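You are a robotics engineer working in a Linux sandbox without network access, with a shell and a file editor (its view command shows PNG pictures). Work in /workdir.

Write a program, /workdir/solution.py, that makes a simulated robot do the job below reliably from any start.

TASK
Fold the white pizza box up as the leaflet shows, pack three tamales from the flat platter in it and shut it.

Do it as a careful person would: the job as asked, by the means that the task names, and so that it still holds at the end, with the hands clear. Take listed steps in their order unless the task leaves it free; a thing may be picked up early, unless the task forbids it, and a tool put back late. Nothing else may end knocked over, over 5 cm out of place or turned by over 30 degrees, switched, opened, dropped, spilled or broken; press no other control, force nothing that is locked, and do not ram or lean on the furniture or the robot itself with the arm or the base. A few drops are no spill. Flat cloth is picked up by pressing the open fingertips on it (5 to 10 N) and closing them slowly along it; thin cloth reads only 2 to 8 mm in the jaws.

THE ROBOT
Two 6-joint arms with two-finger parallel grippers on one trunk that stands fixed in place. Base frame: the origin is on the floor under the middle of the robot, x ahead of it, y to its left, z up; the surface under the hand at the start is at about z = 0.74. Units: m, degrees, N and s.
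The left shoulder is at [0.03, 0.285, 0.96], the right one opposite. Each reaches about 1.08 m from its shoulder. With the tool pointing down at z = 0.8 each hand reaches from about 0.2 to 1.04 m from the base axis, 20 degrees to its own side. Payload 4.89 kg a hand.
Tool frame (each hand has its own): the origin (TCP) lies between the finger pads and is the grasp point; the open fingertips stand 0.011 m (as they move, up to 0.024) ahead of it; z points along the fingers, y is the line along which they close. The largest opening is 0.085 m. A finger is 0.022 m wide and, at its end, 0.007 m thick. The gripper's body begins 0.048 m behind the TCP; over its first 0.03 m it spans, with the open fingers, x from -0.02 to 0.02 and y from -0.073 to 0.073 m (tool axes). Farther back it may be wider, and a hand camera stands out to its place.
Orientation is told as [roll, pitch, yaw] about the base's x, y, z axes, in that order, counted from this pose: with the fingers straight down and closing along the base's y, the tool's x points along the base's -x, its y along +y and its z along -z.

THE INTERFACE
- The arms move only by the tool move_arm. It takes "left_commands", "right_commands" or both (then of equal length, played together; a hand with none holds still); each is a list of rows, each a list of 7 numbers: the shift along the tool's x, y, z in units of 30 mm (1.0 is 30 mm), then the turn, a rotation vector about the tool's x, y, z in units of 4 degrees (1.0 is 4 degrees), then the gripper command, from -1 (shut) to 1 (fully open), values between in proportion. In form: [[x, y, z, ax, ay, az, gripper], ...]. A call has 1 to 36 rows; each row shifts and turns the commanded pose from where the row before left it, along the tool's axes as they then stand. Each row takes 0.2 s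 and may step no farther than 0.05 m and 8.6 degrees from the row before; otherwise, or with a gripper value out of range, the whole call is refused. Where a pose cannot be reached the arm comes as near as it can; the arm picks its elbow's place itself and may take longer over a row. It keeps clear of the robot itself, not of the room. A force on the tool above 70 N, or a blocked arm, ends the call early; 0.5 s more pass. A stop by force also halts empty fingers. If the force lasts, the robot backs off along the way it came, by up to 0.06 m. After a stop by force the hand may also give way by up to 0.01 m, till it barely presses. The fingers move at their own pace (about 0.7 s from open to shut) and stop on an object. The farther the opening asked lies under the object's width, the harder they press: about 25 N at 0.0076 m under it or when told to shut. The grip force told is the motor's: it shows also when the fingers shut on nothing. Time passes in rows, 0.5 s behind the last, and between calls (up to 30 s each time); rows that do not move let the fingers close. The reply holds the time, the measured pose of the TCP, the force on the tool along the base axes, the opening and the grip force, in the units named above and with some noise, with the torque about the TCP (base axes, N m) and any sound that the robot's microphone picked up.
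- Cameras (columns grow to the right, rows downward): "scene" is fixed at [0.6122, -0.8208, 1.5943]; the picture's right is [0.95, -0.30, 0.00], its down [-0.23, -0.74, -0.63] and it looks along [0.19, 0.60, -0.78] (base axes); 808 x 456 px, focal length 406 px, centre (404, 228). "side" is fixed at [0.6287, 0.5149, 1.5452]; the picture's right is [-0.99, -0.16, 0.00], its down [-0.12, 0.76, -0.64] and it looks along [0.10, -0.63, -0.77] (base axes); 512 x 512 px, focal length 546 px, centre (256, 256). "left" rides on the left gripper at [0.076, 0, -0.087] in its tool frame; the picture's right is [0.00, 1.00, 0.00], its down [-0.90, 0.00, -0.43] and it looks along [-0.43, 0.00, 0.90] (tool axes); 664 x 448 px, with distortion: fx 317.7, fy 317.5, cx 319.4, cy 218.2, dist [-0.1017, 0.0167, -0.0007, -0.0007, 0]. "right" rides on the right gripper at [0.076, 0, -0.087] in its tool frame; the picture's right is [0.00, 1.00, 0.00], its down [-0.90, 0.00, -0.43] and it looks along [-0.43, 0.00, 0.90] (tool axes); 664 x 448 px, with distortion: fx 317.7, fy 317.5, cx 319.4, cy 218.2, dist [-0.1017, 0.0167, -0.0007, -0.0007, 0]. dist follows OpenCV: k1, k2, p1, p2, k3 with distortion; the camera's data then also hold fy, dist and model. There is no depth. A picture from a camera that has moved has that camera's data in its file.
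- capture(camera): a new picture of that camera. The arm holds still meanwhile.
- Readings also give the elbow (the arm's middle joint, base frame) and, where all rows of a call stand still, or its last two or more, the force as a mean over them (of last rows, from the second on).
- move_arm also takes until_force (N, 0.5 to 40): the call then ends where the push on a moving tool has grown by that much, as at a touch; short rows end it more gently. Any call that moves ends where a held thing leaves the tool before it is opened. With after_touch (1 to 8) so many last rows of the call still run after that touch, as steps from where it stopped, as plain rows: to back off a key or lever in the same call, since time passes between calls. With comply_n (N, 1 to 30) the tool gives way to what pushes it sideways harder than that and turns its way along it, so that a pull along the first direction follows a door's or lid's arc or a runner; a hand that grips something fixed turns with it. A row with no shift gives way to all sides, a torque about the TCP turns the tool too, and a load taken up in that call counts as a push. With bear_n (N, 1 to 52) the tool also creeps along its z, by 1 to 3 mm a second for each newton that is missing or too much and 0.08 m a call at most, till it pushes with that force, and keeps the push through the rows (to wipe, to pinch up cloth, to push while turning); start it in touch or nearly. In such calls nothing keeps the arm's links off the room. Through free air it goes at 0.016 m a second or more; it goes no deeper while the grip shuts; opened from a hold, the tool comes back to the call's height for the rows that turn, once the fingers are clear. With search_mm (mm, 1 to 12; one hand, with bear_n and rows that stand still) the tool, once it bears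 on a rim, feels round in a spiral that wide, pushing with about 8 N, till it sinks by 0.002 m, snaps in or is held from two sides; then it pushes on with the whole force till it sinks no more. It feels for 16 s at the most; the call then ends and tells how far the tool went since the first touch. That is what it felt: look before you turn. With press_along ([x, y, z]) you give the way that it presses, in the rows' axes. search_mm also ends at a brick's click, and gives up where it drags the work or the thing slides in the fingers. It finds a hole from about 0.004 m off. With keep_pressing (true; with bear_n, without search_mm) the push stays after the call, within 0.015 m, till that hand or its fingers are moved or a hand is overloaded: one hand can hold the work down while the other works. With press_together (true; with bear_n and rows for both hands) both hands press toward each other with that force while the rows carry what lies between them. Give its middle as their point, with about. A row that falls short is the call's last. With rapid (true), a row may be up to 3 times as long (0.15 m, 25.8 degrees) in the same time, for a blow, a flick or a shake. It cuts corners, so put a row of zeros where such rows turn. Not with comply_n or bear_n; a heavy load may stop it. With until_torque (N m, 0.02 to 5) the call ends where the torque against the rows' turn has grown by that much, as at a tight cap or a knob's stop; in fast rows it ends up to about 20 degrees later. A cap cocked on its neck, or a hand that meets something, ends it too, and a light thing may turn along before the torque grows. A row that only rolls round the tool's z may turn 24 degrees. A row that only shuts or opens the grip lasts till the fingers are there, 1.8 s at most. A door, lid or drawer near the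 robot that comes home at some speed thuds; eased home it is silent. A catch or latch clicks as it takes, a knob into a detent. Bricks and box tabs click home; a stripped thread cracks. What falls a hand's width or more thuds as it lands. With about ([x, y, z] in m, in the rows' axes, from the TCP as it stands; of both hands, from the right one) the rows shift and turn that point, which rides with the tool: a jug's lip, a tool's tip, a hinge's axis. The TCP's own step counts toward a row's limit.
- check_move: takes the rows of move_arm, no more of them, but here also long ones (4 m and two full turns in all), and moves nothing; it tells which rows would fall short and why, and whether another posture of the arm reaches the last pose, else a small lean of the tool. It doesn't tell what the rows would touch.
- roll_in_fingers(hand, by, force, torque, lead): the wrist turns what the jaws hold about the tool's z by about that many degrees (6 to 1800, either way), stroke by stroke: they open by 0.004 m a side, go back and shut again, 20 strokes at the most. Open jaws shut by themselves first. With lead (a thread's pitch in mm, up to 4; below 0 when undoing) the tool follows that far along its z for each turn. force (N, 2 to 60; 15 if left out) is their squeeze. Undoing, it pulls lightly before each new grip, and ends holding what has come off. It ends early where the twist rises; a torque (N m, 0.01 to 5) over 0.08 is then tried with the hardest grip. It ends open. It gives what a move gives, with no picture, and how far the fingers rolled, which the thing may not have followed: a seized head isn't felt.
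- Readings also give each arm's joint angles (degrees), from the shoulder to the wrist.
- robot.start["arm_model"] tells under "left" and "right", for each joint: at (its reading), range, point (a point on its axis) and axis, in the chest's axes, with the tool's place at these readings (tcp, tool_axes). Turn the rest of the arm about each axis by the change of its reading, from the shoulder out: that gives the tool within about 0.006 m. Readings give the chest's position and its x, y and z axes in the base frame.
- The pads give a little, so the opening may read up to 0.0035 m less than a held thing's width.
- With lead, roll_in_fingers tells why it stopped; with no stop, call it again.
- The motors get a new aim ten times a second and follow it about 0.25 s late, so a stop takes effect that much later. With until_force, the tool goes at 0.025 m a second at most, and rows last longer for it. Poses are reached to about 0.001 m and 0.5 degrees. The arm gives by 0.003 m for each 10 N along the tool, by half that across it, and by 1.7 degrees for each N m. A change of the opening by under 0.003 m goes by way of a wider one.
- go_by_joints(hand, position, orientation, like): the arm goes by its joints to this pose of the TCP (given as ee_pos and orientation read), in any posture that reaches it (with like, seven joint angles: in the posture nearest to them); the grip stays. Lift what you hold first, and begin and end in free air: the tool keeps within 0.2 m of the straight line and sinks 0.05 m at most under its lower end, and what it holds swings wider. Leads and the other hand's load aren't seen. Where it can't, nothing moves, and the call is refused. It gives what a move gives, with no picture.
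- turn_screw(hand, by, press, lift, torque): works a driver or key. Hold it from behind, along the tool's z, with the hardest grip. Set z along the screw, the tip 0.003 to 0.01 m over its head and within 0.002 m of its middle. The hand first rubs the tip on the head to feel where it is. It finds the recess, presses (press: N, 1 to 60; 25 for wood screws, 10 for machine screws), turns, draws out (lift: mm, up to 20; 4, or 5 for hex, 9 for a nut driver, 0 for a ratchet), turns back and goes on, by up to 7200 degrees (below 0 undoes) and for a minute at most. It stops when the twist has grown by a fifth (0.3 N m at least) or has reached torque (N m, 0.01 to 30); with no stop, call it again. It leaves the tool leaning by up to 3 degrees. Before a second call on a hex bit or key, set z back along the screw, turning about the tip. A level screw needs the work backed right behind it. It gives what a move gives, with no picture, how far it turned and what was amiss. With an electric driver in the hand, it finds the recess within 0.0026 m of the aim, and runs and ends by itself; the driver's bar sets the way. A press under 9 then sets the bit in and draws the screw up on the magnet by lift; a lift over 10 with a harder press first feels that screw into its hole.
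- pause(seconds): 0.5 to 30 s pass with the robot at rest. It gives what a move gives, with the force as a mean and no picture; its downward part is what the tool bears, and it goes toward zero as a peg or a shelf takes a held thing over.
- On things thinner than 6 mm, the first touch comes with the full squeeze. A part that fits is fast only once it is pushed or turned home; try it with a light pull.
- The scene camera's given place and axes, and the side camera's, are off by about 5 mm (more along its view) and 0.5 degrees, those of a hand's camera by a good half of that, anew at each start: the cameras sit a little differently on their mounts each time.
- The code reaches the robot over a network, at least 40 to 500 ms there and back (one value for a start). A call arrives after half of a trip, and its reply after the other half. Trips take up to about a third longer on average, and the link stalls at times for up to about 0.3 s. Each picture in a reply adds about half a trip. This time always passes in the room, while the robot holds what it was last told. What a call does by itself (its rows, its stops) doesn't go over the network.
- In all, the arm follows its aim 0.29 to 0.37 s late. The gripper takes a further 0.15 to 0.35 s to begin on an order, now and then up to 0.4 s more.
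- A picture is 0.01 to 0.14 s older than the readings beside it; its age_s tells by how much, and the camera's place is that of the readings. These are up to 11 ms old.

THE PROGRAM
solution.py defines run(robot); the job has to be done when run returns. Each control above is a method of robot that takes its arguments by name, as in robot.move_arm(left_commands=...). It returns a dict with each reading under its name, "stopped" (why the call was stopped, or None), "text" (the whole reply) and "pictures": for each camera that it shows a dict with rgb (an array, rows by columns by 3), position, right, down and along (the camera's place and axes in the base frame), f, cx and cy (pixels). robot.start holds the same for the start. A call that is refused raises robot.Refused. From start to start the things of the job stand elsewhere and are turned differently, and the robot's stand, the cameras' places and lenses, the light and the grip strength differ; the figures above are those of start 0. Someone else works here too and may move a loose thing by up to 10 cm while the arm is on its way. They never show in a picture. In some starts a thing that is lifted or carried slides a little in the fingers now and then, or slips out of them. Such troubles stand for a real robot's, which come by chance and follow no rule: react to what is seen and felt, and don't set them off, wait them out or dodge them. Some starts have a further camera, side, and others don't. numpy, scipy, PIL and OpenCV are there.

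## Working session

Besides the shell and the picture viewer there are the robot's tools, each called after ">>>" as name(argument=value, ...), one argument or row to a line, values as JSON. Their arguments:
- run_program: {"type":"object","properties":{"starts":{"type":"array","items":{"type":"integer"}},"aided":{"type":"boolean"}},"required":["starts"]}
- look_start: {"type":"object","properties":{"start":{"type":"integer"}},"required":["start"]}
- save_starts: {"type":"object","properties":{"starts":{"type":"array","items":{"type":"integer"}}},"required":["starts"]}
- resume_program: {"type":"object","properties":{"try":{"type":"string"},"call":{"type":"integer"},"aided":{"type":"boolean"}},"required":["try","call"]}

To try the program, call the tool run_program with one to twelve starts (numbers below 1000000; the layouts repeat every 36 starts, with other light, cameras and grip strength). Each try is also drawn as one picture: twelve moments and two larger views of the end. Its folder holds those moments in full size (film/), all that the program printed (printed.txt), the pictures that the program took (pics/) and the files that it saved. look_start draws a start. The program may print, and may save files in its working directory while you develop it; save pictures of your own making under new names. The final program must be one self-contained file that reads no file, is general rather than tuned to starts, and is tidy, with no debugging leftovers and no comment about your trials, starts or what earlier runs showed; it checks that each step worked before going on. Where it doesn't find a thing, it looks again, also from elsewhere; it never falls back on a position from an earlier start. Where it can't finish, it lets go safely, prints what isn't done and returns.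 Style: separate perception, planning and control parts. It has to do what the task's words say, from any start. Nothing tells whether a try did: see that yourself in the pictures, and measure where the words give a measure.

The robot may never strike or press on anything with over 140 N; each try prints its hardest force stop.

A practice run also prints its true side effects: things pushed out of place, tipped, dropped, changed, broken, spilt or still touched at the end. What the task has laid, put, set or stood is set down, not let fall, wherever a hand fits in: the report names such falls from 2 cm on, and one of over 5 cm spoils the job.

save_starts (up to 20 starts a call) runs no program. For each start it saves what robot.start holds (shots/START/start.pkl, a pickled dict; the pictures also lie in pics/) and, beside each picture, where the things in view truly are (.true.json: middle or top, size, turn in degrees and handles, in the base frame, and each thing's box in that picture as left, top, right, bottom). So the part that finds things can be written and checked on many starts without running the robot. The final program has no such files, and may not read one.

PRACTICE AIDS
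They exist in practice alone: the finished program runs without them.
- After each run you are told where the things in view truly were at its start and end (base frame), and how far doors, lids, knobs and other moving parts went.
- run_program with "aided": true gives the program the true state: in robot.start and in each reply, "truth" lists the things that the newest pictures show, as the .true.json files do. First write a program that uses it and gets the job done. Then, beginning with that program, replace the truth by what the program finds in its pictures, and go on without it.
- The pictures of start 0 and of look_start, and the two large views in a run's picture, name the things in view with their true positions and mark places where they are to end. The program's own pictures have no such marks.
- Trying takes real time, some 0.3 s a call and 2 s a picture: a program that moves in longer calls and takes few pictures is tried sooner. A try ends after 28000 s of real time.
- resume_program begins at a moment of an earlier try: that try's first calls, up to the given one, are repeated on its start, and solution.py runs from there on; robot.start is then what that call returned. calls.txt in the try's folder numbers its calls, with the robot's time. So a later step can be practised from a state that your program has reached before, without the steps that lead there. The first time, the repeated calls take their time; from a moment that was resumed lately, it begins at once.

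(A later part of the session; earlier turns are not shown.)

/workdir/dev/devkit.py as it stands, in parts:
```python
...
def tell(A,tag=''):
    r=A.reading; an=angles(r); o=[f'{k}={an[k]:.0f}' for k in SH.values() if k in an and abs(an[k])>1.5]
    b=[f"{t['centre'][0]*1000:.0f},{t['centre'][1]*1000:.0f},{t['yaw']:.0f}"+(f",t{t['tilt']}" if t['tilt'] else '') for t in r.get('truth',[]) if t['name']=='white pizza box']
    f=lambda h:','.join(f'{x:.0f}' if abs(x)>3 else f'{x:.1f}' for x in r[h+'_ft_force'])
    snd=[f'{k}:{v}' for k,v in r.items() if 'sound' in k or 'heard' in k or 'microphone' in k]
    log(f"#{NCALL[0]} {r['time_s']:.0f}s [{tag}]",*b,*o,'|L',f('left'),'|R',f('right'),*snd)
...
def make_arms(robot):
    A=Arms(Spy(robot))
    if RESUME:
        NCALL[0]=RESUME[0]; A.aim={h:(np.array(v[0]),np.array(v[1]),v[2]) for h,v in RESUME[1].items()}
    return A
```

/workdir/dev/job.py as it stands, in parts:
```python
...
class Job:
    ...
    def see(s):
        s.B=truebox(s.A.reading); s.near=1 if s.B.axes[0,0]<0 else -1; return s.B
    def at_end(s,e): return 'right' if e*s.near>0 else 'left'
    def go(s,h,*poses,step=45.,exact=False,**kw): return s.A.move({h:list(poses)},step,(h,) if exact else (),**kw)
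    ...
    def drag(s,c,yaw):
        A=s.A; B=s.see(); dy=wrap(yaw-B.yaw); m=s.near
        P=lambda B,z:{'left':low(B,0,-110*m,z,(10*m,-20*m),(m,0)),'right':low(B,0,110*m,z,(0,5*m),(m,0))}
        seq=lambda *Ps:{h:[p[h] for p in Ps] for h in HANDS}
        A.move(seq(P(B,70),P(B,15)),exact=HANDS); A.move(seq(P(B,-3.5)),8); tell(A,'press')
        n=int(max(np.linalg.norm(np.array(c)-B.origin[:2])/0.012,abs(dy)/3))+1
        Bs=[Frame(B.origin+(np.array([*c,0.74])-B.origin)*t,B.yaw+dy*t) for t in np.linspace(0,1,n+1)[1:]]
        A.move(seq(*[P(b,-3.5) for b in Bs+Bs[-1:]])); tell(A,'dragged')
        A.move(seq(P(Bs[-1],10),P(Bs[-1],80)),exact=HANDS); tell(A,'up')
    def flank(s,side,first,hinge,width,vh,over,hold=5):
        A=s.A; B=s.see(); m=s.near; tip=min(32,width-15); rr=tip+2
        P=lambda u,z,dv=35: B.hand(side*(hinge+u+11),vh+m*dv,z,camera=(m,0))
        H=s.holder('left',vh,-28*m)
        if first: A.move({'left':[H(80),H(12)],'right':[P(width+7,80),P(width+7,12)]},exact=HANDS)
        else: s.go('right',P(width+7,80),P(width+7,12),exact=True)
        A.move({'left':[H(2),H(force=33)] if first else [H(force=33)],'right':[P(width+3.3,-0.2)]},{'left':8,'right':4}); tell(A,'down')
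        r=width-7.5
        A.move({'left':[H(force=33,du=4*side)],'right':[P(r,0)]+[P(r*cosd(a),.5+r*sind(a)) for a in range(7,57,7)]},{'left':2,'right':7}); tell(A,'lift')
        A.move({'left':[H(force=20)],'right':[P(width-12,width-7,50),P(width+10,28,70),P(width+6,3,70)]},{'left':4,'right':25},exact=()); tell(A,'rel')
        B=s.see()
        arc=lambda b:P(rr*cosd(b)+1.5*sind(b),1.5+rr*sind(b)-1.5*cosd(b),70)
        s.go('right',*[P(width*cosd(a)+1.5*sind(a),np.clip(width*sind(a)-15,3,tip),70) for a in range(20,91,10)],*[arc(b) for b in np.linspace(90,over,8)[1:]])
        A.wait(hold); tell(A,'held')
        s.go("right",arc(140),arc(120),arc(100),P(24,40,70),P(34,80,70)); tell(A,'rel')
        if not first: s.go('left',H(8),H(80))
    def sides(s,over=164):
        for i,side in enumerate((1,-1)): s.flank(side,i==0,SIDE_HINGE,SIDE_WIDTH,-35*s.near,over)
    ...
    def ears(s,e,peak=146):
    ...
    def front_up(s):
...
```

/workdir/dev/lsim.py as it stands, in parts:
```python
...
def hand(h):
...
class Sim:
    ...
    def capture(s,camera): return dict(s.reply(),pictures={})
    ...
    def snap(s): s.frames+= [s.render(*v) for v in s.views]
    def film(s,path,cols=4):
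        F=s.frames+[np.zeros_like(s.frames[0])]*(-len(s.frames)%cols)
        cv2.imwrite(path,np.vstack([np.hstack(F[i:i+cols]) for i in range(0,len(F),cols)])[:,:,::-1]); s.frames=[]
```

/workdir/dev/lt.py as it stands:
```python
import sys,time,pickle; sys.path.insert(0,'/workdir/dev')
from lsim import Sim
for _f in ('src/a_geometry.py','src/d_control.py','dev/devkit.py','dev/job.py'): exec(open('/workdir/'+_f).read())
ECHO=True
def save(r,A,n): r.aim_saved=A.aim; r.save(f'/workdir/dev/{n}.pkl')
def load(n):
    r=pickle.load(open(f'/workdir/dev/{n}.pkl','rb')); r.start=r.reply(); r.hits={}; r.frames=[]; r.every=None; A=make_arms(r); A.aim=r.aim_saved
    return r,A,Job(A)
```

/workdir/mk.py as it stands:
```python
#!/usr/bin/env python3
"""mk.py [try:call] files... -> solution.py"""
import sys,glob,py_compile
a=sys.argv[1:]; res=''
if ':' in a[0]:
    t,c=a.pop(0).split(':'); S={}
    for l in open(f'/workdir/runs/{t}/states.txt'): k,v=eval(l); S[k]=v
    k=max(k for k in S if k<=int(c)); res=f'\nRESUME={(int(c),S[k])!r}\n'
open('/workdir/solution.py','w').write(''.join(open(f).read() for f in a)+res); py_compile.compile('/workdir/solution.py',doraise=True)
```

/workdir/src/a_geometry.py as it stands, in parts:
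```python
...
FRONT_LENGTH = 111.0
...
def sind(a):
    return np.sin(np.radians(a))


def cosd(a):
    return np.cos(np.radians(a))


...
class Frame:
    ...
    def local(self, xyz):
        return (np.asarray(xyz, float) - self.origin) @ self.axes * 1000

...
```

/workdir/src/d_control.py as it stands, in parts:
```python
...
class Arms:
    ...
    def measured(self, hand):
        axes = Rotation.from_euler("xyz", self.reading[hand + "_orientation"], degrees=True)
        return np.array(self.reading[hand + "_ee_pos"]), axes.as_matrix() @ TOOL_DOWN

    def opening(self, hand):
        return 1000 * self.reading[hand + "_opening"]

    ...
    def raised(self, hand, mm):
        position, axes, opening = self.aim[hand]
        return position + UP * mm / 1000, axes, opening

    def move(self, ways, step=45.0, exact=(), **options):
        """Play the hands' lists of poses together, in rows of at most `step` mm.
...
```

View /workdir/pics/a.png

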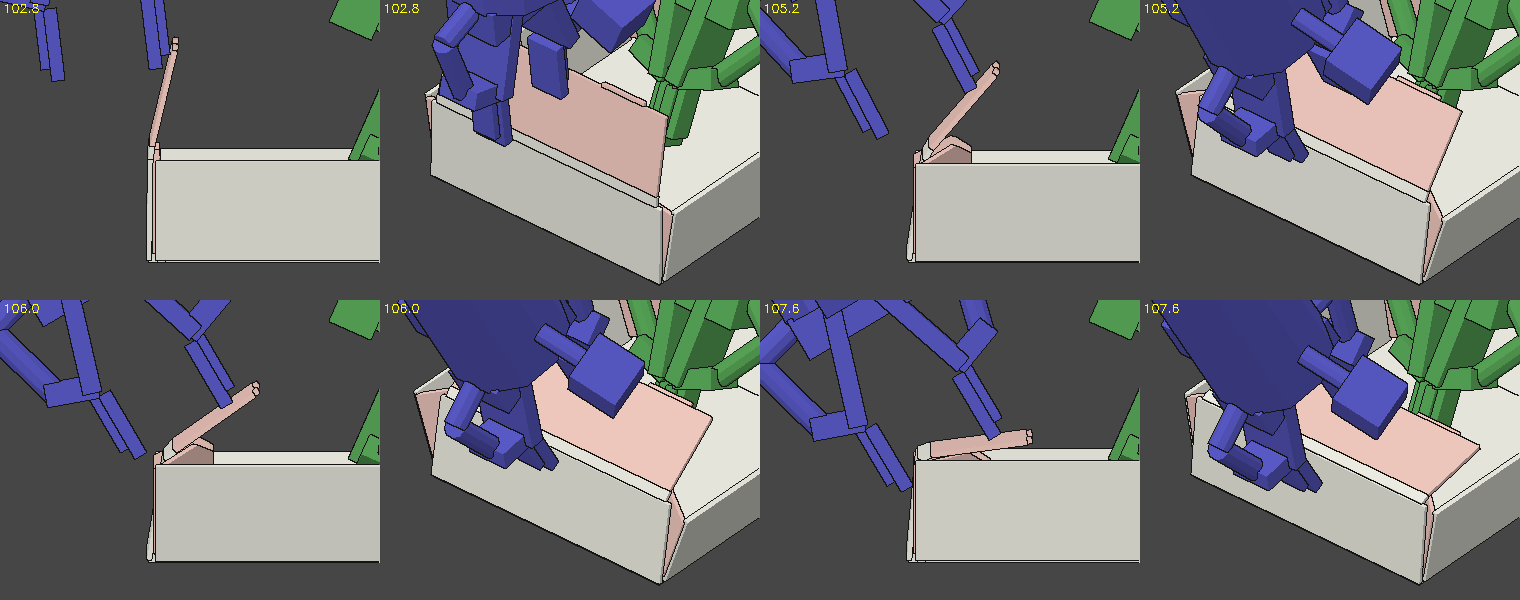

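```bash
cd /workdir && cat > dev/t5.py <<'E'
exec(open('/workdir/dev/lt.py').read())
r,A,J=load('s4'); r.views=[(0,2,(0,-70,55),1.9),(-50,35,(0,-70,45),1.7)]
B=J.see(); L=111
def F(v,z,w=45,a=0,side=7): return B.hand(0,v-(w/2+side)*cosd(a),z-(w/2+side)*sind(a),(0,-a),(1,0),w)
J.go('left',F(-93,107),step=5)
for t in range(10,91,10):
    rho=53-t*0.2
    J.go('left',F(-93+rho*sind(t),55+rho*cosd(t)+1.5*sind(t)),step=5); tell(A,f'roll{t}')
    if t in(40,90): r.snap()
for v,z in ((-58,50),(-59,44),(-61,38),(-64,30),(-68,22),(-74,18),(-78,18),(-82,18)):
    J.go('left',F(v,z),step=5); tell(A,f'roll{v},{z}')
    if v in(-61,-78): r.snap()
r.film('pics/a.png'); print(r.hits)
E
python3 dev/t5.py
```

```text
#2 104s [roll10] 680,-206,-179 RS=81 LS=81 RF=89 LF=89 RB=83 LB=81 FW=89 WT=6 IW=5 |L 0.3,1.6,1.4 |R -1.3,-1.9,31
#3 105s [roll20] 680,-206,-179 RS=81 LS=81 RF=91 LF=91 RB=83 LB=81 FW=91 WT=9 IW=8 |L -0.0,2.1,3 |R -1.2,-1.9,31
#4 106s [roll30] 680,-207,-179 RS=80 LS=80 RF=94 LF=94 RB=83 LB=81 FW=91 WT=13 IW=12 |L -0.0,1.8,3 |R -1.9,-4,120
#5 107s [roll40] 680,-207,-179 RS=80 LS=80 RF=93 LF=93 RB=83 LB=81 FW=91 WT=20 IW=14 |L 0.4,-1.1,10 |R -0.7,-1.6,31
#6 108s [roll50] 680,-208,-179 RS=80 LS=79 RF=100 LF=100 RB=83 LB=81 FW=92 WT=29 IW=12 |L -0.3,0.9,7 |R -0.6,-1.5,31
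#7 109s [roll60] 680,-208,-179 RS=80 LS=80 RF=99 LF=99 RB=83 LB=81 FW=92 WT=39 IW=12 |L -0.6,-0.1,7 |R -0.6,-1.4,31
#8 110s [roll70] 680,-208,-179 RS=81 LS=81 RF=100 LF=100 RB=83 LB=81 FW=91 WT=49 IW=12 |L -0.3,-1.0,7 |R -0.6,-1.4,31
#9 111s [roll80] 680,-208,-179 RS=84 LS=84 RF=97 LF=97 RB=83 LB=81 FW=87 WT=67 IW=12 |L 1.1,-0.8,6 |R -0.6,-1.4,31
#10 112s [roll90] 680,-208,-179 RS=87 LS=87 RF=94 LF=94 RB=83 LB=81 FW=83 WT=82 IW=11 |L 1.2,-0.8,5 |R -0.6,-1.4,31
#11 113s [roll-58,50] 680,-208,-179 RS=90 LS=90 RF=93 LF=92 RB=83 LB=81 FW=83 WT=91 IW=11 |L -0.6,-0.6,7 |R -0.6,-1.3,31
#12 114s [roll-59,44] 680,-208,-179 RS=90 LS=90 RF=89 LF=89 RB=83 LB=81 FW=83 WT=91 IW=15 |L 1.4,-2.2,13 |R -0.6,-1.3,31
#13 115s [roll-61,38] 680,-208,-179 RS=90 LS=90 RF=89 LF=89 RB=83 LB=81 FW=85 WT=81 IW=46 |L 1.8,-5,10 |R -0.6,-1.3,31
#14 116s [roll-64,30] 680,-208,-179 RS=90 LS=90 RF=89 LF=89 RB=83 LB=81 FW=89 WT=94 IW=54 |L 2.0,-4,8 |R -0.5,-1.2,31
#15 117s [roll-68,22] 680,-205,-179 RS=90 LS=90 RF=89 LF=89 RB=82 LB=81 FW=89 WT=94 IW=64 |L 0.1,-4,6 |R -0.4,-0.3,31
#16 118s [roll-74,18] 680,-205,-179 RS=90 LS=90 RF=89 LF=89 RB=82 LB=81 FW=89 WT=94 IW=68 |L -0.7,-13,11 |R -0.4,-0.2,31
#17 119s [roll-78,18] 680,-202,-179 RS=90 LS=90 RF=89 LF=89 RB=82 LB=81 FW=89 WT=93 IW=70 |L 0.2,-17,10 |R -0.3,2.3,31
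#18 120s [roll-82,18] 680,-200,-179 RS=90 LS=90 RF=89 LF=89 RB=82 LB=81 FW=89 WT=91 IW=72 |L -0.1,-19,9 |R -0.3,5,31
{('left_backb', 'inner wall0'): np.float64(31.1)}
```

```bash
cd /workdir && python3 - <<'E'
s=open('dev/job.py').read()
s+='''    def roll(s):
        A=s.A; B=s.see(); L=FRONT_LENGTH; push=s.at_end(-1); cam=(s.near,0)
        F=lambda v,z,w=45: B.hand(0,v-(w/2+7),z,camera=cam,opening=w)
        s.go(push,F(-91.6-L-8,60),F(-91.6-L-6,8))
        s.go(push,*[F(-91.6-L*cosd(a)-2,max(8,L*sind(a)-15)) for a in range(10,91,8)],F(-93,100),step=30); s.go(push,F(-93,107),step=3); tell(A,'up')
        R=lambda t:F(-93+(53-t*.2)*sind(t),55+(53-t*.2)*cosd(t)+1.5*sind(t))
        for ts in ((10,20,30),(40,50,60),(70,80,90)): s.go(push,*map(R,ts),step=4); tell(A,f'roll{ts[-1]}')
        for vz in (((-58,50),(-59,44)),((-61,38),(-63,30))): s.go(push,*[F(*p) for p in vz],step=4); tell(A,f'roll{vz[-1]}')
    def pinch(s):
        A=s.A; B=s.see(); push=s.at_end(-1); cam=(s.near,0)
        G=lambda w,z,v=-88.2: B.hand(0,v,z,camera=cam,opening=w)
        for w,z in ((36,24),(28,20),(20,18),(14,18),(8,18),(0,18)):
            s.go(push,G(w,z),G(w,z),step=4); tell(A,f'pinch{w} {A.opening(push):.1f} {A.reading[push+"_grip_force"]}')
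'''
s=s.replace("P(B,-3.5)","P(B,-7)").replace("P(b,-3.5)","P(b,-7)").replace("/0.012,abs(dy)/3)","/0.008,abs(dy)/2)")
s=s.replace("A.move({'left':[H(force=33,du=4*side)],'right':[P(r,0)]+[P(r*cosd(a),.5+r*sind(a)) for a in range(7,57,7)]},{'left':2,'right':7})","A.move({'left':[H(force=33,du=4*side)],'right':[P(r,-1)]+[P(r*cosd(a),-.5+r*sind(a)) for a in range(7,57,7)]},{'left':2,'right':3.5})").replace("P(width+3.3,-0.2)","P(width+4,-1)")
s=s.replace("over=164","over=161")
open('dev/job.py','w').write(s)
E
cat > dev/e10.py <<'E'
def run(robot):
    A=make_arms(robot); J=Job(A)
    J.drag((0.675,-0.205),180); J.sides(); J.ears(1); J.ears(-1); J.front_up(); J.roll(); J.pinch()
    B=J.see(); J.go('left',B.hand(0,-88,18,camera=(1,0),opening=40),B.hand(0,-88,18,camera=(1,0),opening=40),B.hand(0,-88,120,camera=(1,0),opening=40)); tell(A,'free')
    robot.capture(camera='side'); robot.capture(camera='left')
E
./mk.py src/a_geometry.py src/d_control.py dev/devkit.py dev/job.py dev/e10.py
```

```text
(no output)
```

>>> run_program(
  starts=[0],
  aided=true,
)

```text
start 0: the program ran to its end; ended at 149 s after 57 calls; force stops 0; side effects: tamale box is still touched; picture: runs/018_start0/film.png
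truly, at the start (base frame, m): white pizza box middle [0.751, -0.257, 0.741], turned -171.0 degrees; tamale middle [0.725, 0.111, 0.759], turned 137.0 degrees; white pizza box inside top [0.751, -0.258, 0.743], turned -171.0 degrees; tamale middle [0.835, 0.214, 0.759], turned 136.0 degrees; tamale middle [0.78, 0.162, 0.759], turned 131.0 degrees; white pizza box right side middle [0.639, -0.274, 0.741], turned to 0.0 degrees (shut 90.0, open 0.0); white pizza box right back ear middle [0.657, -0.39, 0.741], turned to 0.0 degrees (shut 90.0, open 0.0); white pizza box right front ear middle [0.621, -0.158, 0.741], turned to -0.0 degrees (shut 90.0, open 0.0); flat platter middle [0.78, 0.162, 0.744], turned 133.0 degrees; white pizza box back wall middle [0.769, -0.373, 0.741], turned to -0.0 degrees (shut 90.0, open 0.0); white pizza box front wall middle [0.733, -0.14, 0.741], turned to -0.0 degrees (shut 90.0, open 0.0); white pizza box right lid wing middle [0.685, -0.504, 0.741], turned to 0.0 degrees (shut 90.0, open 0.0); white pizza box wall top middle [0.728, -0.11, 0.741], turned to -0.0 degrees (shut 90.0, open 0.0); white pizza box inner wall middle [0.724, -0.081, 0.741], turned to -0.0 degrees (shut 90.0, open 0.0); white pizza box lid middle [0.786, -0.485, 0.741], turned to 0.0 degrees (shut 90.0, open 0.0); white pizza box left side middle [0.863, -0.239, 0.741], turned to 0.0 degrees (shut 90.0, open 0.0)
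truly, at the end (base frame, m): white pizza box middle [0.702, -0.22, 0.741], turned -175.0 degrees; tamale middle [0.725, 0.111, 0.759], turned 137.0 degrees; white pizza box inside top [0.702, -0.222, 0.743], turned -175.0 degrees; tamale middle [0.835, 0.214, 0.759], turned 136.0 degrees; tamale middle [0.78, 0.162, 0.759], turned 131.0 degrees; white pizza box inner wall middle [0.693, -0.118, 0.802], turned to 70.0 degrees (shut 90.0, open 0.0); white pizza box right back ear middle [0.652, -0.318, 0.769], turned to 79.9 degrees (shut 90.0, open 0.0); white pizza box right side middle [0.615, -0.228, 0.768], turned to 87.8 degrees (shut 90.0, open 0.0); white pizza box left back ear middle [0.77, -0.309, 0.77], turned to 78.8 degrees (shut 90.0, open 0.0); white pizza box left side middle [0.791, -0.213, 0.768], turned to 85.4 degrees (shut 90.0, open 0.0); white pizza box back wall middle [0.713, -0.338, 0.741], turned to 0.2 degrees (shut 90.0, open 0.0); white pizza box wall top middle [0.691, -0.095, 0.786], turned to 29.8 degrees (shut 90.0, open 0.0); white pizza box front wall middle [0.693, -0.112, 0.762], turned to 51.2 degrees (shut 90.0, open 0.0); white pizza box right front ear middle [0.636, -0.135, 0.769], turned to 85.5 degrees (shut 90.0, open 0.0); white pizza box lid middle [0.722, -0.451, 0.742], turned to -0.2 degrees (shut 90.0, open 0.0); white pizza box right lid wing middle [0.62, -0.463, 0.742], turned to 0.1 degrees (shut 90.0, open 0.0)
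truly, parts that move: white pizza box right side turns from 90 (shut) to 0 (open) degrees: 0 at the start, 0 to 153.3 on the way, 87.8 at the end; white pizza box right back ear turns from 90 (shut) to 0 (open) degrees: 0 at the start, -53.3 to 150 on the way, 79.9 at the end; white pizza box right front ear turns from 90 (shut) to 0 (open) degrees: -0 at the start, -53.3 to 151.3 on the way, 85.5 at the end; white pizza box back wall turns from 90 (shut) to 0 (open) degrees: -0 at the start, -0 to 0.2 on the way, 0.2 at the end; white pizza box front wall turns from 90 (shut) to 0 (open) degrees: -0 at the start, -0.1 to 91.5 on the way, 51.2 at the end; white pizza box right lid wing turns from 90 (shut) to 0 (open) degrees: 0 at the start, 0 to 0.1 on the way, 0.1 at the end; white pizza box wall top turns from 90 (shut) to 0 (open) degrees: -0 at the start, -0 to 58.6 on the way, 29.8 at the end; white pizza box inner wall turns from 90 (shut) to 0 (open) degrees: -0 at the start, -0 to 121.3 on the way, 70 at the end
```

```bash
cd /workdir && cat runs/018_start0/log.txt
```

```text
#2 5s [press] 751,-257,-171 |L -1.0,0.8,11 |R -2.7,-0.1,20
#3 9s [dragged] 697,-221,-176 |L 2.8,-4,12 |R 8,-2.6,19
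#4 11s [up] 695,-220,-176 |L -0.5,-0.4,-0.7 |R 0.1,0.5,-1.0
#6 17s [down] 696,-220,-176 |L -9,6,35 |R 0.3,-0.9,0.0
#7 22s [lift] 698,-220,-176 RS=54 |L 7,0.7,32 |R -14,-4,12
#8 24s [rel] 698,-220,-176 RS=23 |L 0.1,1.5,20 |R -0.2,-0.9,-0.3
#10 33s [held] 700,-220,-175 RS=153 RF=-53 RB=-53 |L 4,2.2,20 |R -6,-0.2,10
#11 35s [rel] 700,-220,-175 RS=88 RF=-25 RB=-25 |L 3.0,4,20 |R 0.2,0.9,0.3
#13 40s [down] 700,-220,-175 RS=88 RF=-25 RB=-25 |L -8,8,36 |R -0.9,0.3,1.6
#14 44s [lift] 701,-221,-175 RS=88 LS=62 RF=-25 RB=-25 |L -17,6,38 |R 6,0.0,2.1
#15 46s [rel] 701,-221,-175 RS=88 LS=28 RF=-25 RB=-25 |L 0.0,0.8,20 |R -0.1,0.1,0.1
#17 56s [held] 700,-221,-175 RS=88 LS=147 RF=-25 LF=-28 RB=-25 LB=-28 |L -1.9,-0.5,20 |R 7,-0.3,11
#18 57s [rel] 700,-221,-175 RS=88 LS=85 RF=-25 LF=-12 RB=-25 LB=-12 |L -2.0,0.6,20 |R -0.9,0.0,0.3
#22 68s [ear] 700,-220,-175 RS=84 LS=85 RF=-25 LF=-12 RB=150 LB=-12 |L -2.8,0.7,14 |R 1.2,0.5,0.6
#23 70s [rel] 700,-220,-175 RS=82 LS=85 RF=-25 LF=-12 RB=80 |L -2.9,1.5,14 |R 0.2,-0.3,-0.1
#24 76s [ear] 700,-220,-175 RS=82 LS=81 RF=-25 LF=-12 RB=80 LB=149 |L -2.5,0.6,13 |R -0.3,0.4,0.8
#25 78s [rel] 700,-220,-175 RS=82 LS=80 RF=-25 LF=-12 RB=80 LB=79 |L -2.3,2.6,14 |R 0.0,0.2,-0.4
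#29 88s [ear] 701,-220,-175 RS=84 LS=80 RF=151 LF=-12 RB=80 LB=79 |L 0.5,0.1,-0.2 |R -4,-0.5,19
#30 90s [rel] 701,-220,-175 RS=82 LS=80 RF=80 LF=-12 RB=80 LB=79 |L 0.3,0.0,0.0 |R -3,0.6,18
#31 97s [ear] 701,-220,-175 RS=82 LS=82 RF=80 LF=148 RB=80 LB=79 |L -1.1,-0.6,0.3 |R -2.7,0.9,19
#32 98s [rel] 701,-220,-175 RS=82 LS=80 RF=80 LF=80 RB=80 LB=79 |L 0.1,0.3,0.0 |R -4,-0.2,18
#39 119s [lift] 702,-221,-175 RS=82 LS=80 RF=80 LF=80 RB=80 LB=79 FW=41 WT=15 IW=12 |L 0.0,2.8,0.9 |R -8,0.8,39
#40 120s [rel] 702,-221,-175 RS=82 LS=80 RF=80 LF=80 RB=80 LB=79 FW=14 WT=3 |L -0.7,0.2,0.7 |R -8,0.3,39
#43 128s [up] 702,-221,-175 RS=82 LS=79 RF=88 LF=88 RB=80 LB=79 FW=84 WT=7 IW=4 |L -0.1,0.7,-0.2 |R -7,0.4,39
#44 130s [roll30] 702,-221,-175 RS=82 LS=79 RF=90 LF=90 RB=80 LB=79 FW=89 WT=17 IW=13 |L -0.2,-0.1,8 |R -6,1.5,38
#45 132s [roll60] 702,-221,-175 RS=82 LS=79 RF=98 LF=98 RB=80 LB=79 FW=92 WT=41 IW=12 |L 0.0,0.7,4 |R -7,0.7,39
#46 134s [roll90] 702,-221,-175 RS=82 LS=80 RF=91 LF=92 RB=80 LB=79 FW=88 WT=38 IW=56 |L -0.8,-2.0,7 |R -6,1.6,38
#47 136s [roll(-59, 44)] 702,-221,-175 RS=82 LS=81 RF=89 LF=89 RB=80 LB=79 FW=88 WT=27 IW=86 |L 1.4,-2.2,11 |R -6,0.4,38
#48 138s [roll(-63, 30)] 702,-221,-175 RS=83 LS=83 RF=89 LF=89 RB=80 LB=79 FW=89 WT=28 IW=100 |L 0.4,-9,20 |R -6,0.0,38
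#49 139s [pinch36 42.0 10.0] 702,-220,-175 RS=84 LS=84 RF=89 LF=89 RB=80 LB=79 FW=89 WT=32 IW=105 |L 1.6,-13,22 |R -4,0.8,38
#50 141s [pinch28 33.1 8.5] 702,-220,-175 RS=86 LS=86 RF=89 LF=89 RB=80 LB=79 FW=89 WT=42 IW=109 |L 1.7,-12,19 |R -5,2.1,38
#51 142s [pinch20 22.0 4.5] 702,-220,-175 RS=86 LS=86 RF=90 LF=90 RB=80 LB=79 FW=89 WT=47 IW=113 |L 1.6,-9,8 |R -5,2.0,38
#52 144s [pinch14 14.8 2.3] 702,-220,-175 RS=87 LS=87 RF=90 LF=90 RB=80 LB=79 FW=90 WT=52 IW=120 |L 1.1,-3,2.2 |R -6,1.0,39
#53 145s [pinch8 10.9 6.8] 702,-220,-175 RS=88 LS=88 RF=90 LF=90 RB=80 LB=79 FW=90 WT=56 IW=121 |L 0.9,-2.2,0.0 |R -6,1.3,39
#54 147s [pinch0 9.3 20.1] 702,-220,-175 RS=88 LS=88 RF=90 LF=90 RB=80 LB=79 FW=90 WT=59 IW=121 |L -1.6,-1.2,0.4 |R -5,0.9,39
#55 148s [free] 702,-220,-175 RS=88 LS=85 RF=86 LF=84 RB=80 LB=79 FW=51 WT=30 IW=70 |L -0.8,0.1,-0.3 |R -6,0.9,37
```

```bash
cd /workdir && cat > dev/e8.py <<'E'
def run(robot):
    A=make_arms(robot); J=Job(A); B=J.B
    G=lambda w,z,v=-88.2: B.hand(0,v,z,camera=(1,0),opening=w)
    for z in (14,10,6,3,0,-3):
        J.go('left',G(0,z),step=2); tell(A,f'down{z} {A.opening("left"):.1f} {B.local(A.measured("left")[0])[2]:.1f}')
    robot.capture(camera='side'); robot.capture(camera='left'); robot.capture(camera='right')
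    J.go('left',G(0,6),G(40,6),G(40,6),G(40,6),G(40,6),G(40,120)); tell(A,'free')
E
./mk.py 018_start0:54 src/a_geometry.py src/d_control.py dev/devkit.py dev/job.py dev/e8.py
```

```text
(no output)
```

>>> resume_program(
  try="018_start0",
  call=54,
  aided=true,
)

```text
start 0: the program ran to its end; ended at 156 s after 10 calls; force stops 0; side effects: tamale box is still touched; picture: runs/019_start0/film.png
truly, at the start (base frame, m): white pizza box middle [0.751, -0.257, 0.741], turned -171.0 degrees; tamale middle [0.725, 0.111, 0.759], turned 137.0 degrees; white pizza box inside top [0.751, -0.258, 0.743], turned -171.0 degrees; tamale middle [0.835, 0.214, 0.759], turned 136.0 degrees; tamale middle [0.78, 0.162, 0.759], turned 131.0 degrees; white pizza box right side middle [0.639, -0.274, 0.741], turned to 0.0 degrees (shut 90.0, open 0.0); white pizza box right back ear middle [0.657, -0.39, 0.741], turned to 0.0 degrees (shut 90.0, open 0.0); white pizza box right front ear middle [0.621, -0.158, 0.741], turned to -0.0 degrees (shut 90.0, open 0.0); flat platter middle [0.78, 0.162, 0.744], turned 133.0 degrees; white pizza box back wall middle [0.769, -0.373, 0.741], turned to -0.0 degrees (shut 90.0, open 0.0); white pizza box front wall middle [0.733, -0.14, 0.741], turned to -0.0 degrees (shut 90.0, open 0.0); white pizza box right lid wing middle [0.685, -0.504, 0.741], turned to 0.0 degrees (shut 90.0, open 0.0); white pizza box wall top middle [0.728, -0.11, 0.741], turned to -0.0 degrees (shut 90.0, open 0.0); white pizza box inner wall middle [0.724, -0.081, 0.741], turned to -0.0 degrees (shut 90.0, open 0.0); white pizza box lid middle [0.786, -0.485, 0.741], turned to 0.0 degrees (shut 90.0, open 0.0); white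 pizza box left side middle [0.863, -0.239, 0.741], turned to 0.0 degrees (shut 90.0, open 0.0)
truly, at the end (base frame, m): white pizza box middle [0.702, -0.22, 0.741], turned -175.0 degrees; tamale middle [0.725, 0.111, 0.759], turned 137.0 degrees; white pizza box inside top [0.702, -0.222, 0.743], turned -175.0 degrees; tamale middle [0.835, 0.214, 0.759], turned 136.0 degrees; tamale middle [0.78, 0.162, 0.759], turned 131.0 degrees; white pizza box inner wall middle [0.692, -0.119, 0.8], turned to 70.7 degrees (shut 90.0, open 0.0); white pizza box right back ear middle [0.652, -0.318, 0.769], turned to 80.0 degrees (shut 90.0, open 0.0); white pizza box left back ear middle [0.771, -0.308, 0.77], turned to 77.8 degrees (shut 90.0, open 0.0); white pizza box right side middle [0.615, -0.228, 0.768], turned to 88.0 degrees (shut 90.0, open 0.0); white pizza box left side middle [0.79, -0.211, 0.768], turned to 85.2 degrees (shut 90.0, open 0.0); white pizza box back wall middle [0.713, -0.338, 0.741], turned to 0.2 degrees (shut 90.0, open 0.0); white pizza box wall top middle [0.69, -0.095, 0.786], turned to 34.3 degrees (shut 90.0, open 0.0); white pizza box front wall middle [0.691, -0.112, 0.762], turned to 51.3 degrees (shut 90.0, open 0.0); white pizza box right front ear middle [0.635, -0.135, 0.769], turned to 85.7 degrees (shut 90.0, open 0.0); white pizza box lid middle [0.724, -0.45, 0.742], turned to -0.2 degrees (shut 90.0, open 0.0); white pizza box left lid wing middle [0.827, -0.444, 0.742], turned to 0.1 degrees (shut 90.0, open 0.0)
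truly, parts that move: white pizza box right side turns from 90 (shut) to 0 (open) degrees: 0 at the start, 0 to 153.7 on the way, 88 at the end; white pizza box right back ear turns from 90 (shut) to 0 (open) degrees: 0 at the start, -54.5 to 150.7 on the way, 80 at the end; white pizza box right front ear turns from 90 (shut) to 0 (open) degrees: -0 at the start, -54.6 to 150.3 on the way, 85.7 at the end; white pizza box back wall turns from 90 (shut) to 0 (open) degrees: -0 at the start, -0 to 0.2 on the way, 0.2 at the end; white pizza box front wall turns from 90 (shut) to 0 (open) degrees: -0 at the start, -0.1 to 91.5 on the way, 51.3 at the end; white pizza box right lid wing turns from 90 (shut) to 0 (open) degrees: 0 at the start, 0 to 0.1 on the way, 0.1 at the end; white pizza box wall top turns from 90 (shut) to 0 (open) degrees: -0 at the start, -0 to 61.3 on the way, 34.3 at the end; white pizza box inner wall turns from 90 (shut) to 0 (open) degrees: -0 at the start, -0 to 121.6 on the way, 70.7 at the end
```

```bash
cd /workdir && cat runs/019_start0/log.txt
```

```text
#55 147s [down14 8.9 41.6] 701,-220,-174 RS=88 LS=88 RF=90 LF=90 RB=80 LB=78 FW=90 WT=59 IW=120 |L 0.0,0.1,5 |R -5,0.9,39
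#56 148s [down10 8.9 41.6] 702,-220,-174 RS=88 LS=88 RF=90 LF=90 RB=80 LB=78 FW=90 WT=60 IW=120 |L -5,3,12 |R -4,1.0,38
#57 150s [down6 8.9 41.5] 702,-220,-174 RS=88 LS=88 RF=90 LF=90 RB=80 LB=78 FW=90 WT=60 IW=119 |L -5,4,22 |R -4,0.3,37
#58 151s [down3 8.9 39.6] 702,-220,-174 RS=88 LS=88 RF=90 LF=90 RB=80 LB=78 FW=90 WT=60 IW=119 |L -8,2.5,24 |R -4,0.8,35
#59 152s [down0 8.9 38.5] 702,-220,-175 RS=88 LS=88 RF=90 LF=90 RB=80 LB=78 FW=90 WT=61 IW=119 |L -2.0,1.1,25 |R -3,1.6,36
#60 153s [down-3 8.9 35.5] 702,-220,-175 RS=88 LS=88 RF=90 LF=90 RB=80 LB=78 FW=90 WT=61 IW=118 |L -3,5,26 |R -4,1.0,37
#61 156s [free] 702,-220,-175 RS=88 LS=85 RF=86 LF=84 RB=80 LB=78 FW=51 WT=34 IW=71 |L 0.3,-0.9,-0.1 |R -4,1.5,38
```

```bash
cd /workdir && cat > dev/e8.py <<'E'
def run(robot):
    A=make_arms(robot); J=Job(A); B=J.B
    G=lambda w,z,v=-88.2: B.hand(0,v,z,camera=(1,0),opening=w)
    J.go('left',G(9,18),G(9,18),G(9,18))
    J.go('right',A.raised('right',25),step=10); J.go('right',A.raised('right',70))
    T=lambda z: B.hand(-70,-86,z,(-8,22),camera=(0,1))
    J.go('right',T(85),T(68),exact=True); tell(A,'over')
    for z in (58,54,50,46,42,38,34):
        J.go('right',T(z),step=2); tell(A,f'down{z} {A.opening("left"):.1f}')
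    robot.capture(camera='side'); robot.capture(camera='left'); robot.capture(camera='right')
    J.go('right',T(62),T(100),step=15); tell(A,'off')
    J.go('right',B.hand(-30,40,130,(0,22),camera=(0,1)))
    J.go('left',G(40,18),G(40,18),G(40,18),G(40,18),G(40,120)); tell(A,'free')
E
./mk.py 018_start0:54 src/a_geometry.py src/d_control.py dev/devkit.py dev/job.py dev/e8.py
```

```text
(no output)
```

>>> resume_program(
  try="018_start0",
  call=54,
  aided=true,
)

```text
start 0: the program ran to its end; ended at 168 s after 17 calls; force stops 0; side effects: none; picture: runs/020_start0/film.png
truly, at the start (base frame, m): white pizza box middle [0.751, -0.257, 0.741], turned -171.0 degrees; tamale middle [0.725, 0.111, 0.759], turned 137.0 degrees; white pizza box inside top [0.751, -0.258, 0.743], turned -171.0 degrees; tamale middle [0.835, 0.214, 0.759], turned 136.0 degrees; tamale middle [0.78, 0.162, 0.759], turned 131.0 degrees; white pizza box right side middle [0.639, -0.274, 0.741], turned to 0.0 degrees (shut 90.0, open 0.0); white pizza box right back ear middle [0.657, -0.39, 0.741], turned to 0.0 degrees (shut 90.0, open 0.0); white pizza box right front ear middle [0.621, -0.158, 0.741], turned to -0.0 degrees (shut 90.0, open 0.0); flat platter middle [0.78, 0.162, 0.744], turned 133.0 degrees; white pizza box back wall middle [0.769, -0.373, 0.741], turned to -0.0 degrees (shut 90.0, open 0.0); white pizza box front wall middle [0.733, -0.14, 0.741], turned to -0.0 degrees (shut 90.0, open 0.0); white pizza box right lid wing middle [0.685, -0.504, 0.741], turned to 0.0 degrees (shut 90.0, open 0.0); white pizza box wall top middle [0.728, -0.11, 0.741], turned to -0.0 degrees (shut 90.0, open 0.0); white pizza box inner wall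 middle [0.724, -0.081, 0.741], turned to -0.0 degrees (shut 90.0, open 0.0); white pizza box lid middle [0.786, -0.485, 0.741], turned to 0.0 degrees (shut 90.0, open 0.0); white pizza box left side middle [0.863, -0.239, 0.741], turned to 0.0 degrees (shut 90.0, open 0.0)
truly, at the end (base frame, m): white pizza box middle [0.703, -0.219, 0.741], turned -174.0 degrees; tamale middle [0.725, 0.111, 0.759], turned 137.0 degrees; white pizza box inside top [0.703, -0.221, 0.743], turned -174.0 degrees; tamale middle [0.835, 0.214, 0.759], turned 136.0 degrees; tamale middle [0.78, 0.162, 0.759], turned 131.0 degrees; white pizza box wall top middle [0.694, -0.131, 0.794], turned to 90.6 degrees (shut 90.0, open 0.0); white pizza box inner wall middle [0.695, -0.135, 0.768], turned to 88.7 degrees (shut 90.0, open 0.0); white pizza box front wall middle [0.694, -0.128, 0.768], turned to 89.5 degrees (shut 90.0, open 0.0); white pizza box right front ear middle [0.637, -0.137, 0.768], turned to 89.6 degrees (shut 90.0, open 0.0); white pizza box left front ear middle [0.751, -0.126, 0.768], turned to 89.6 degrees (shut 90.0, open 0.0); white pizza box left back ear middle [0.77, -0.308, 0.768], turned to 77.7 degrees (shut 90.0, open 0.0); white pizza box left side middle [0.789, -0.211, 0.768], turned to 89.6 degrees (shut 90.0, open 0.0); white pizza box right back ear middle [0.655, -0.318, 0.768], turned to 79.9 degrees (shut 90.0, open 0.0); white pizza box right side middle [0.617, -0.228, 0.768], turned to 89.6 degrees (shut 90.0, open 0.0); white pizza box back wall middle [0.715, -0.337, 0.741], turned to -0.0 degrees (shut 90.0, open 0.0); white pizza box lid middle [0.726, -0.45, 0.741], turned to 0.0 degrees (shut 90.0, open 0.0)
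truly, parts that move: white pizza box right side turns from 90 (shut) to 0 (open) degrees: 0 at the start, 0 to 89.6 on the way, 89.6 at the end; white pizza box right back ear turns from 90 (shut) to 0 (open) degrees: 0 at the start, 0 to 80 on the way, 79.9 at the end; white pizza box right front ear turns from 90 (shut) to 0 (open) degrees: -0 at the start, -0 to 90 on the way, 89.6 at the end; white pizza box back wall turns from 90 (shut) to 0 (open) degrees: -0 at the start, -1.3 to 0.2 on the way, -0 at the end; white pizza box front wall turns from 90 (shut) to 0 (open) degrees: -0 at the start, -0 to 90.5 on the way, 89.5 at the end; white pizza box right lid wing turns from 90 (shut) to 0 (open) degrees: 0 at the start, 0 to 0.1 on the way, 0.1 at the end; white pizza box wall top turns from 90 (shut) to 0 (open) degrees: -0 at the start, -0 to 92.6 on the way, 90.6 at the end; white pizza box inner wall turns from 90 (shut) to 0 (open) degrees: -0 at the start, -0 to 121.4 on the way, 88.7 at the end
```

```bash
cd /workdir && cat runs/020_start0/log.txt
```

```text
#58 152s [over] 703,-216,-174 RS=88 LS=88 RF=90 RB=80 LB=78 FW=90 WT=58 IW=120 |L -2.5,11,0.8 |R 3.0,-9,6
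#59 154s [down58 10.5] 702,-218,-174 RS=88 LS=88 RF=90 RB=80 LB=78 FW=90 WT=58 IW=120 |L -4,4,-0.3 |R 3,-4,4
#60 155s [down54 10.5] 702,-219,-174 RS=88 LS=88 RF=90 RB=80 LB=78 FW=90 WT=58 IW=120 |L -3,3,1.4 |R 4,-1.3,8
#61 157s [down50 10.5] 702,-219,-174,t1 RS=88 LS=88 RF=90 RB=80 LB=78 FW=90 WT=59 IW=119 |L -3,5,-0.7 |R 2.1,-6,14
#62 158s [down46 10.0] 702,-219,-174,t1 RS=88 LS=88 RF=90 RB=80 LB=78 FW=90 WT=62 IW=117 |L -2.1,4,-0.2 |R 0.7,-5,19
#63 {'heard': 'click, click'}
#63 159s [down42 10.0] 704,-220,-173,t1 RS=89 LS=89 RF=90 RB=80 LB=78 FW=90 WT=81 IW=100 |L -1.5,2.0,-0.3 |R -2.1,-6,26 heard:click, click
#64 161s [down38 10.0] 705,-220,-173,t1 RS=89 LS=89 RF=90 RB=80 LB=78 FW=90 WT=85 IW=96 |L 0.7,1.1,-0.8 |R -2.5,-6,34
#65 162s [down34 10.3] 705,-219,-173,t1 RS=89 LS=89 RF=90 RB=80 LB=78 FW=90 WT=92 IW=89 |L 0.9,1.6,0.7 |R -4,-6,39
#66 164s [off] 705,-219,-174 RS=90 LS=90 RF=90 LF=90 RB=80 LB=78 FW=90 WT=92 IW=88 |L -1.1,7,4 |R 2.2,-6,-4
#68 168s [free] 703,-219,-174 RS=90 LS=90 RF=90 LF=90 RB=80 LB=78 FW=90 WT=91 IW=89 |L -0.4,-0.6,0.3 |R -1.2,0.3,0.4
```

```bash
cd /workdir && cat > dev/mont.py <<'E'
import cv2,numpy as np,sys,glob
def crop(f,H):
    a=cv2.imread(f)
    if a.shape[1]==808: a=a[60:400,230:570]
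    return cv2.resize(a,None,fx=H/a.shape[0],fy=H/a.shape[0],interpolation=cv2.INTER_AREA if H<a.shape[0] else cv2.INTER_CUBIC)
H=int(sys.argv[1]); cols=int(sys.argv[2]); ims=[crop(f,H) for f in sys.argv[3:]]
rows=[np.hstack(ims[i:i+cols]) for i in range(0,len(ims),cols)]; W=max(r.shape[1] for r in rows)
cv2.imwrite('/workdir/pics/a.png',np.vstack([np.pad(r,((0,0),(0,W-r.shape[1]),(0,0))) for r in rows]))
E
ls runs/020_start0/pics; python3 dev/mont.py 380 3 $(ls runs/020_start0/pics/*.png | grep -v /000)
```

```text
090_side.json
090_side.png
091_left.json
091_left.png
092_right.json
092_right.png
```

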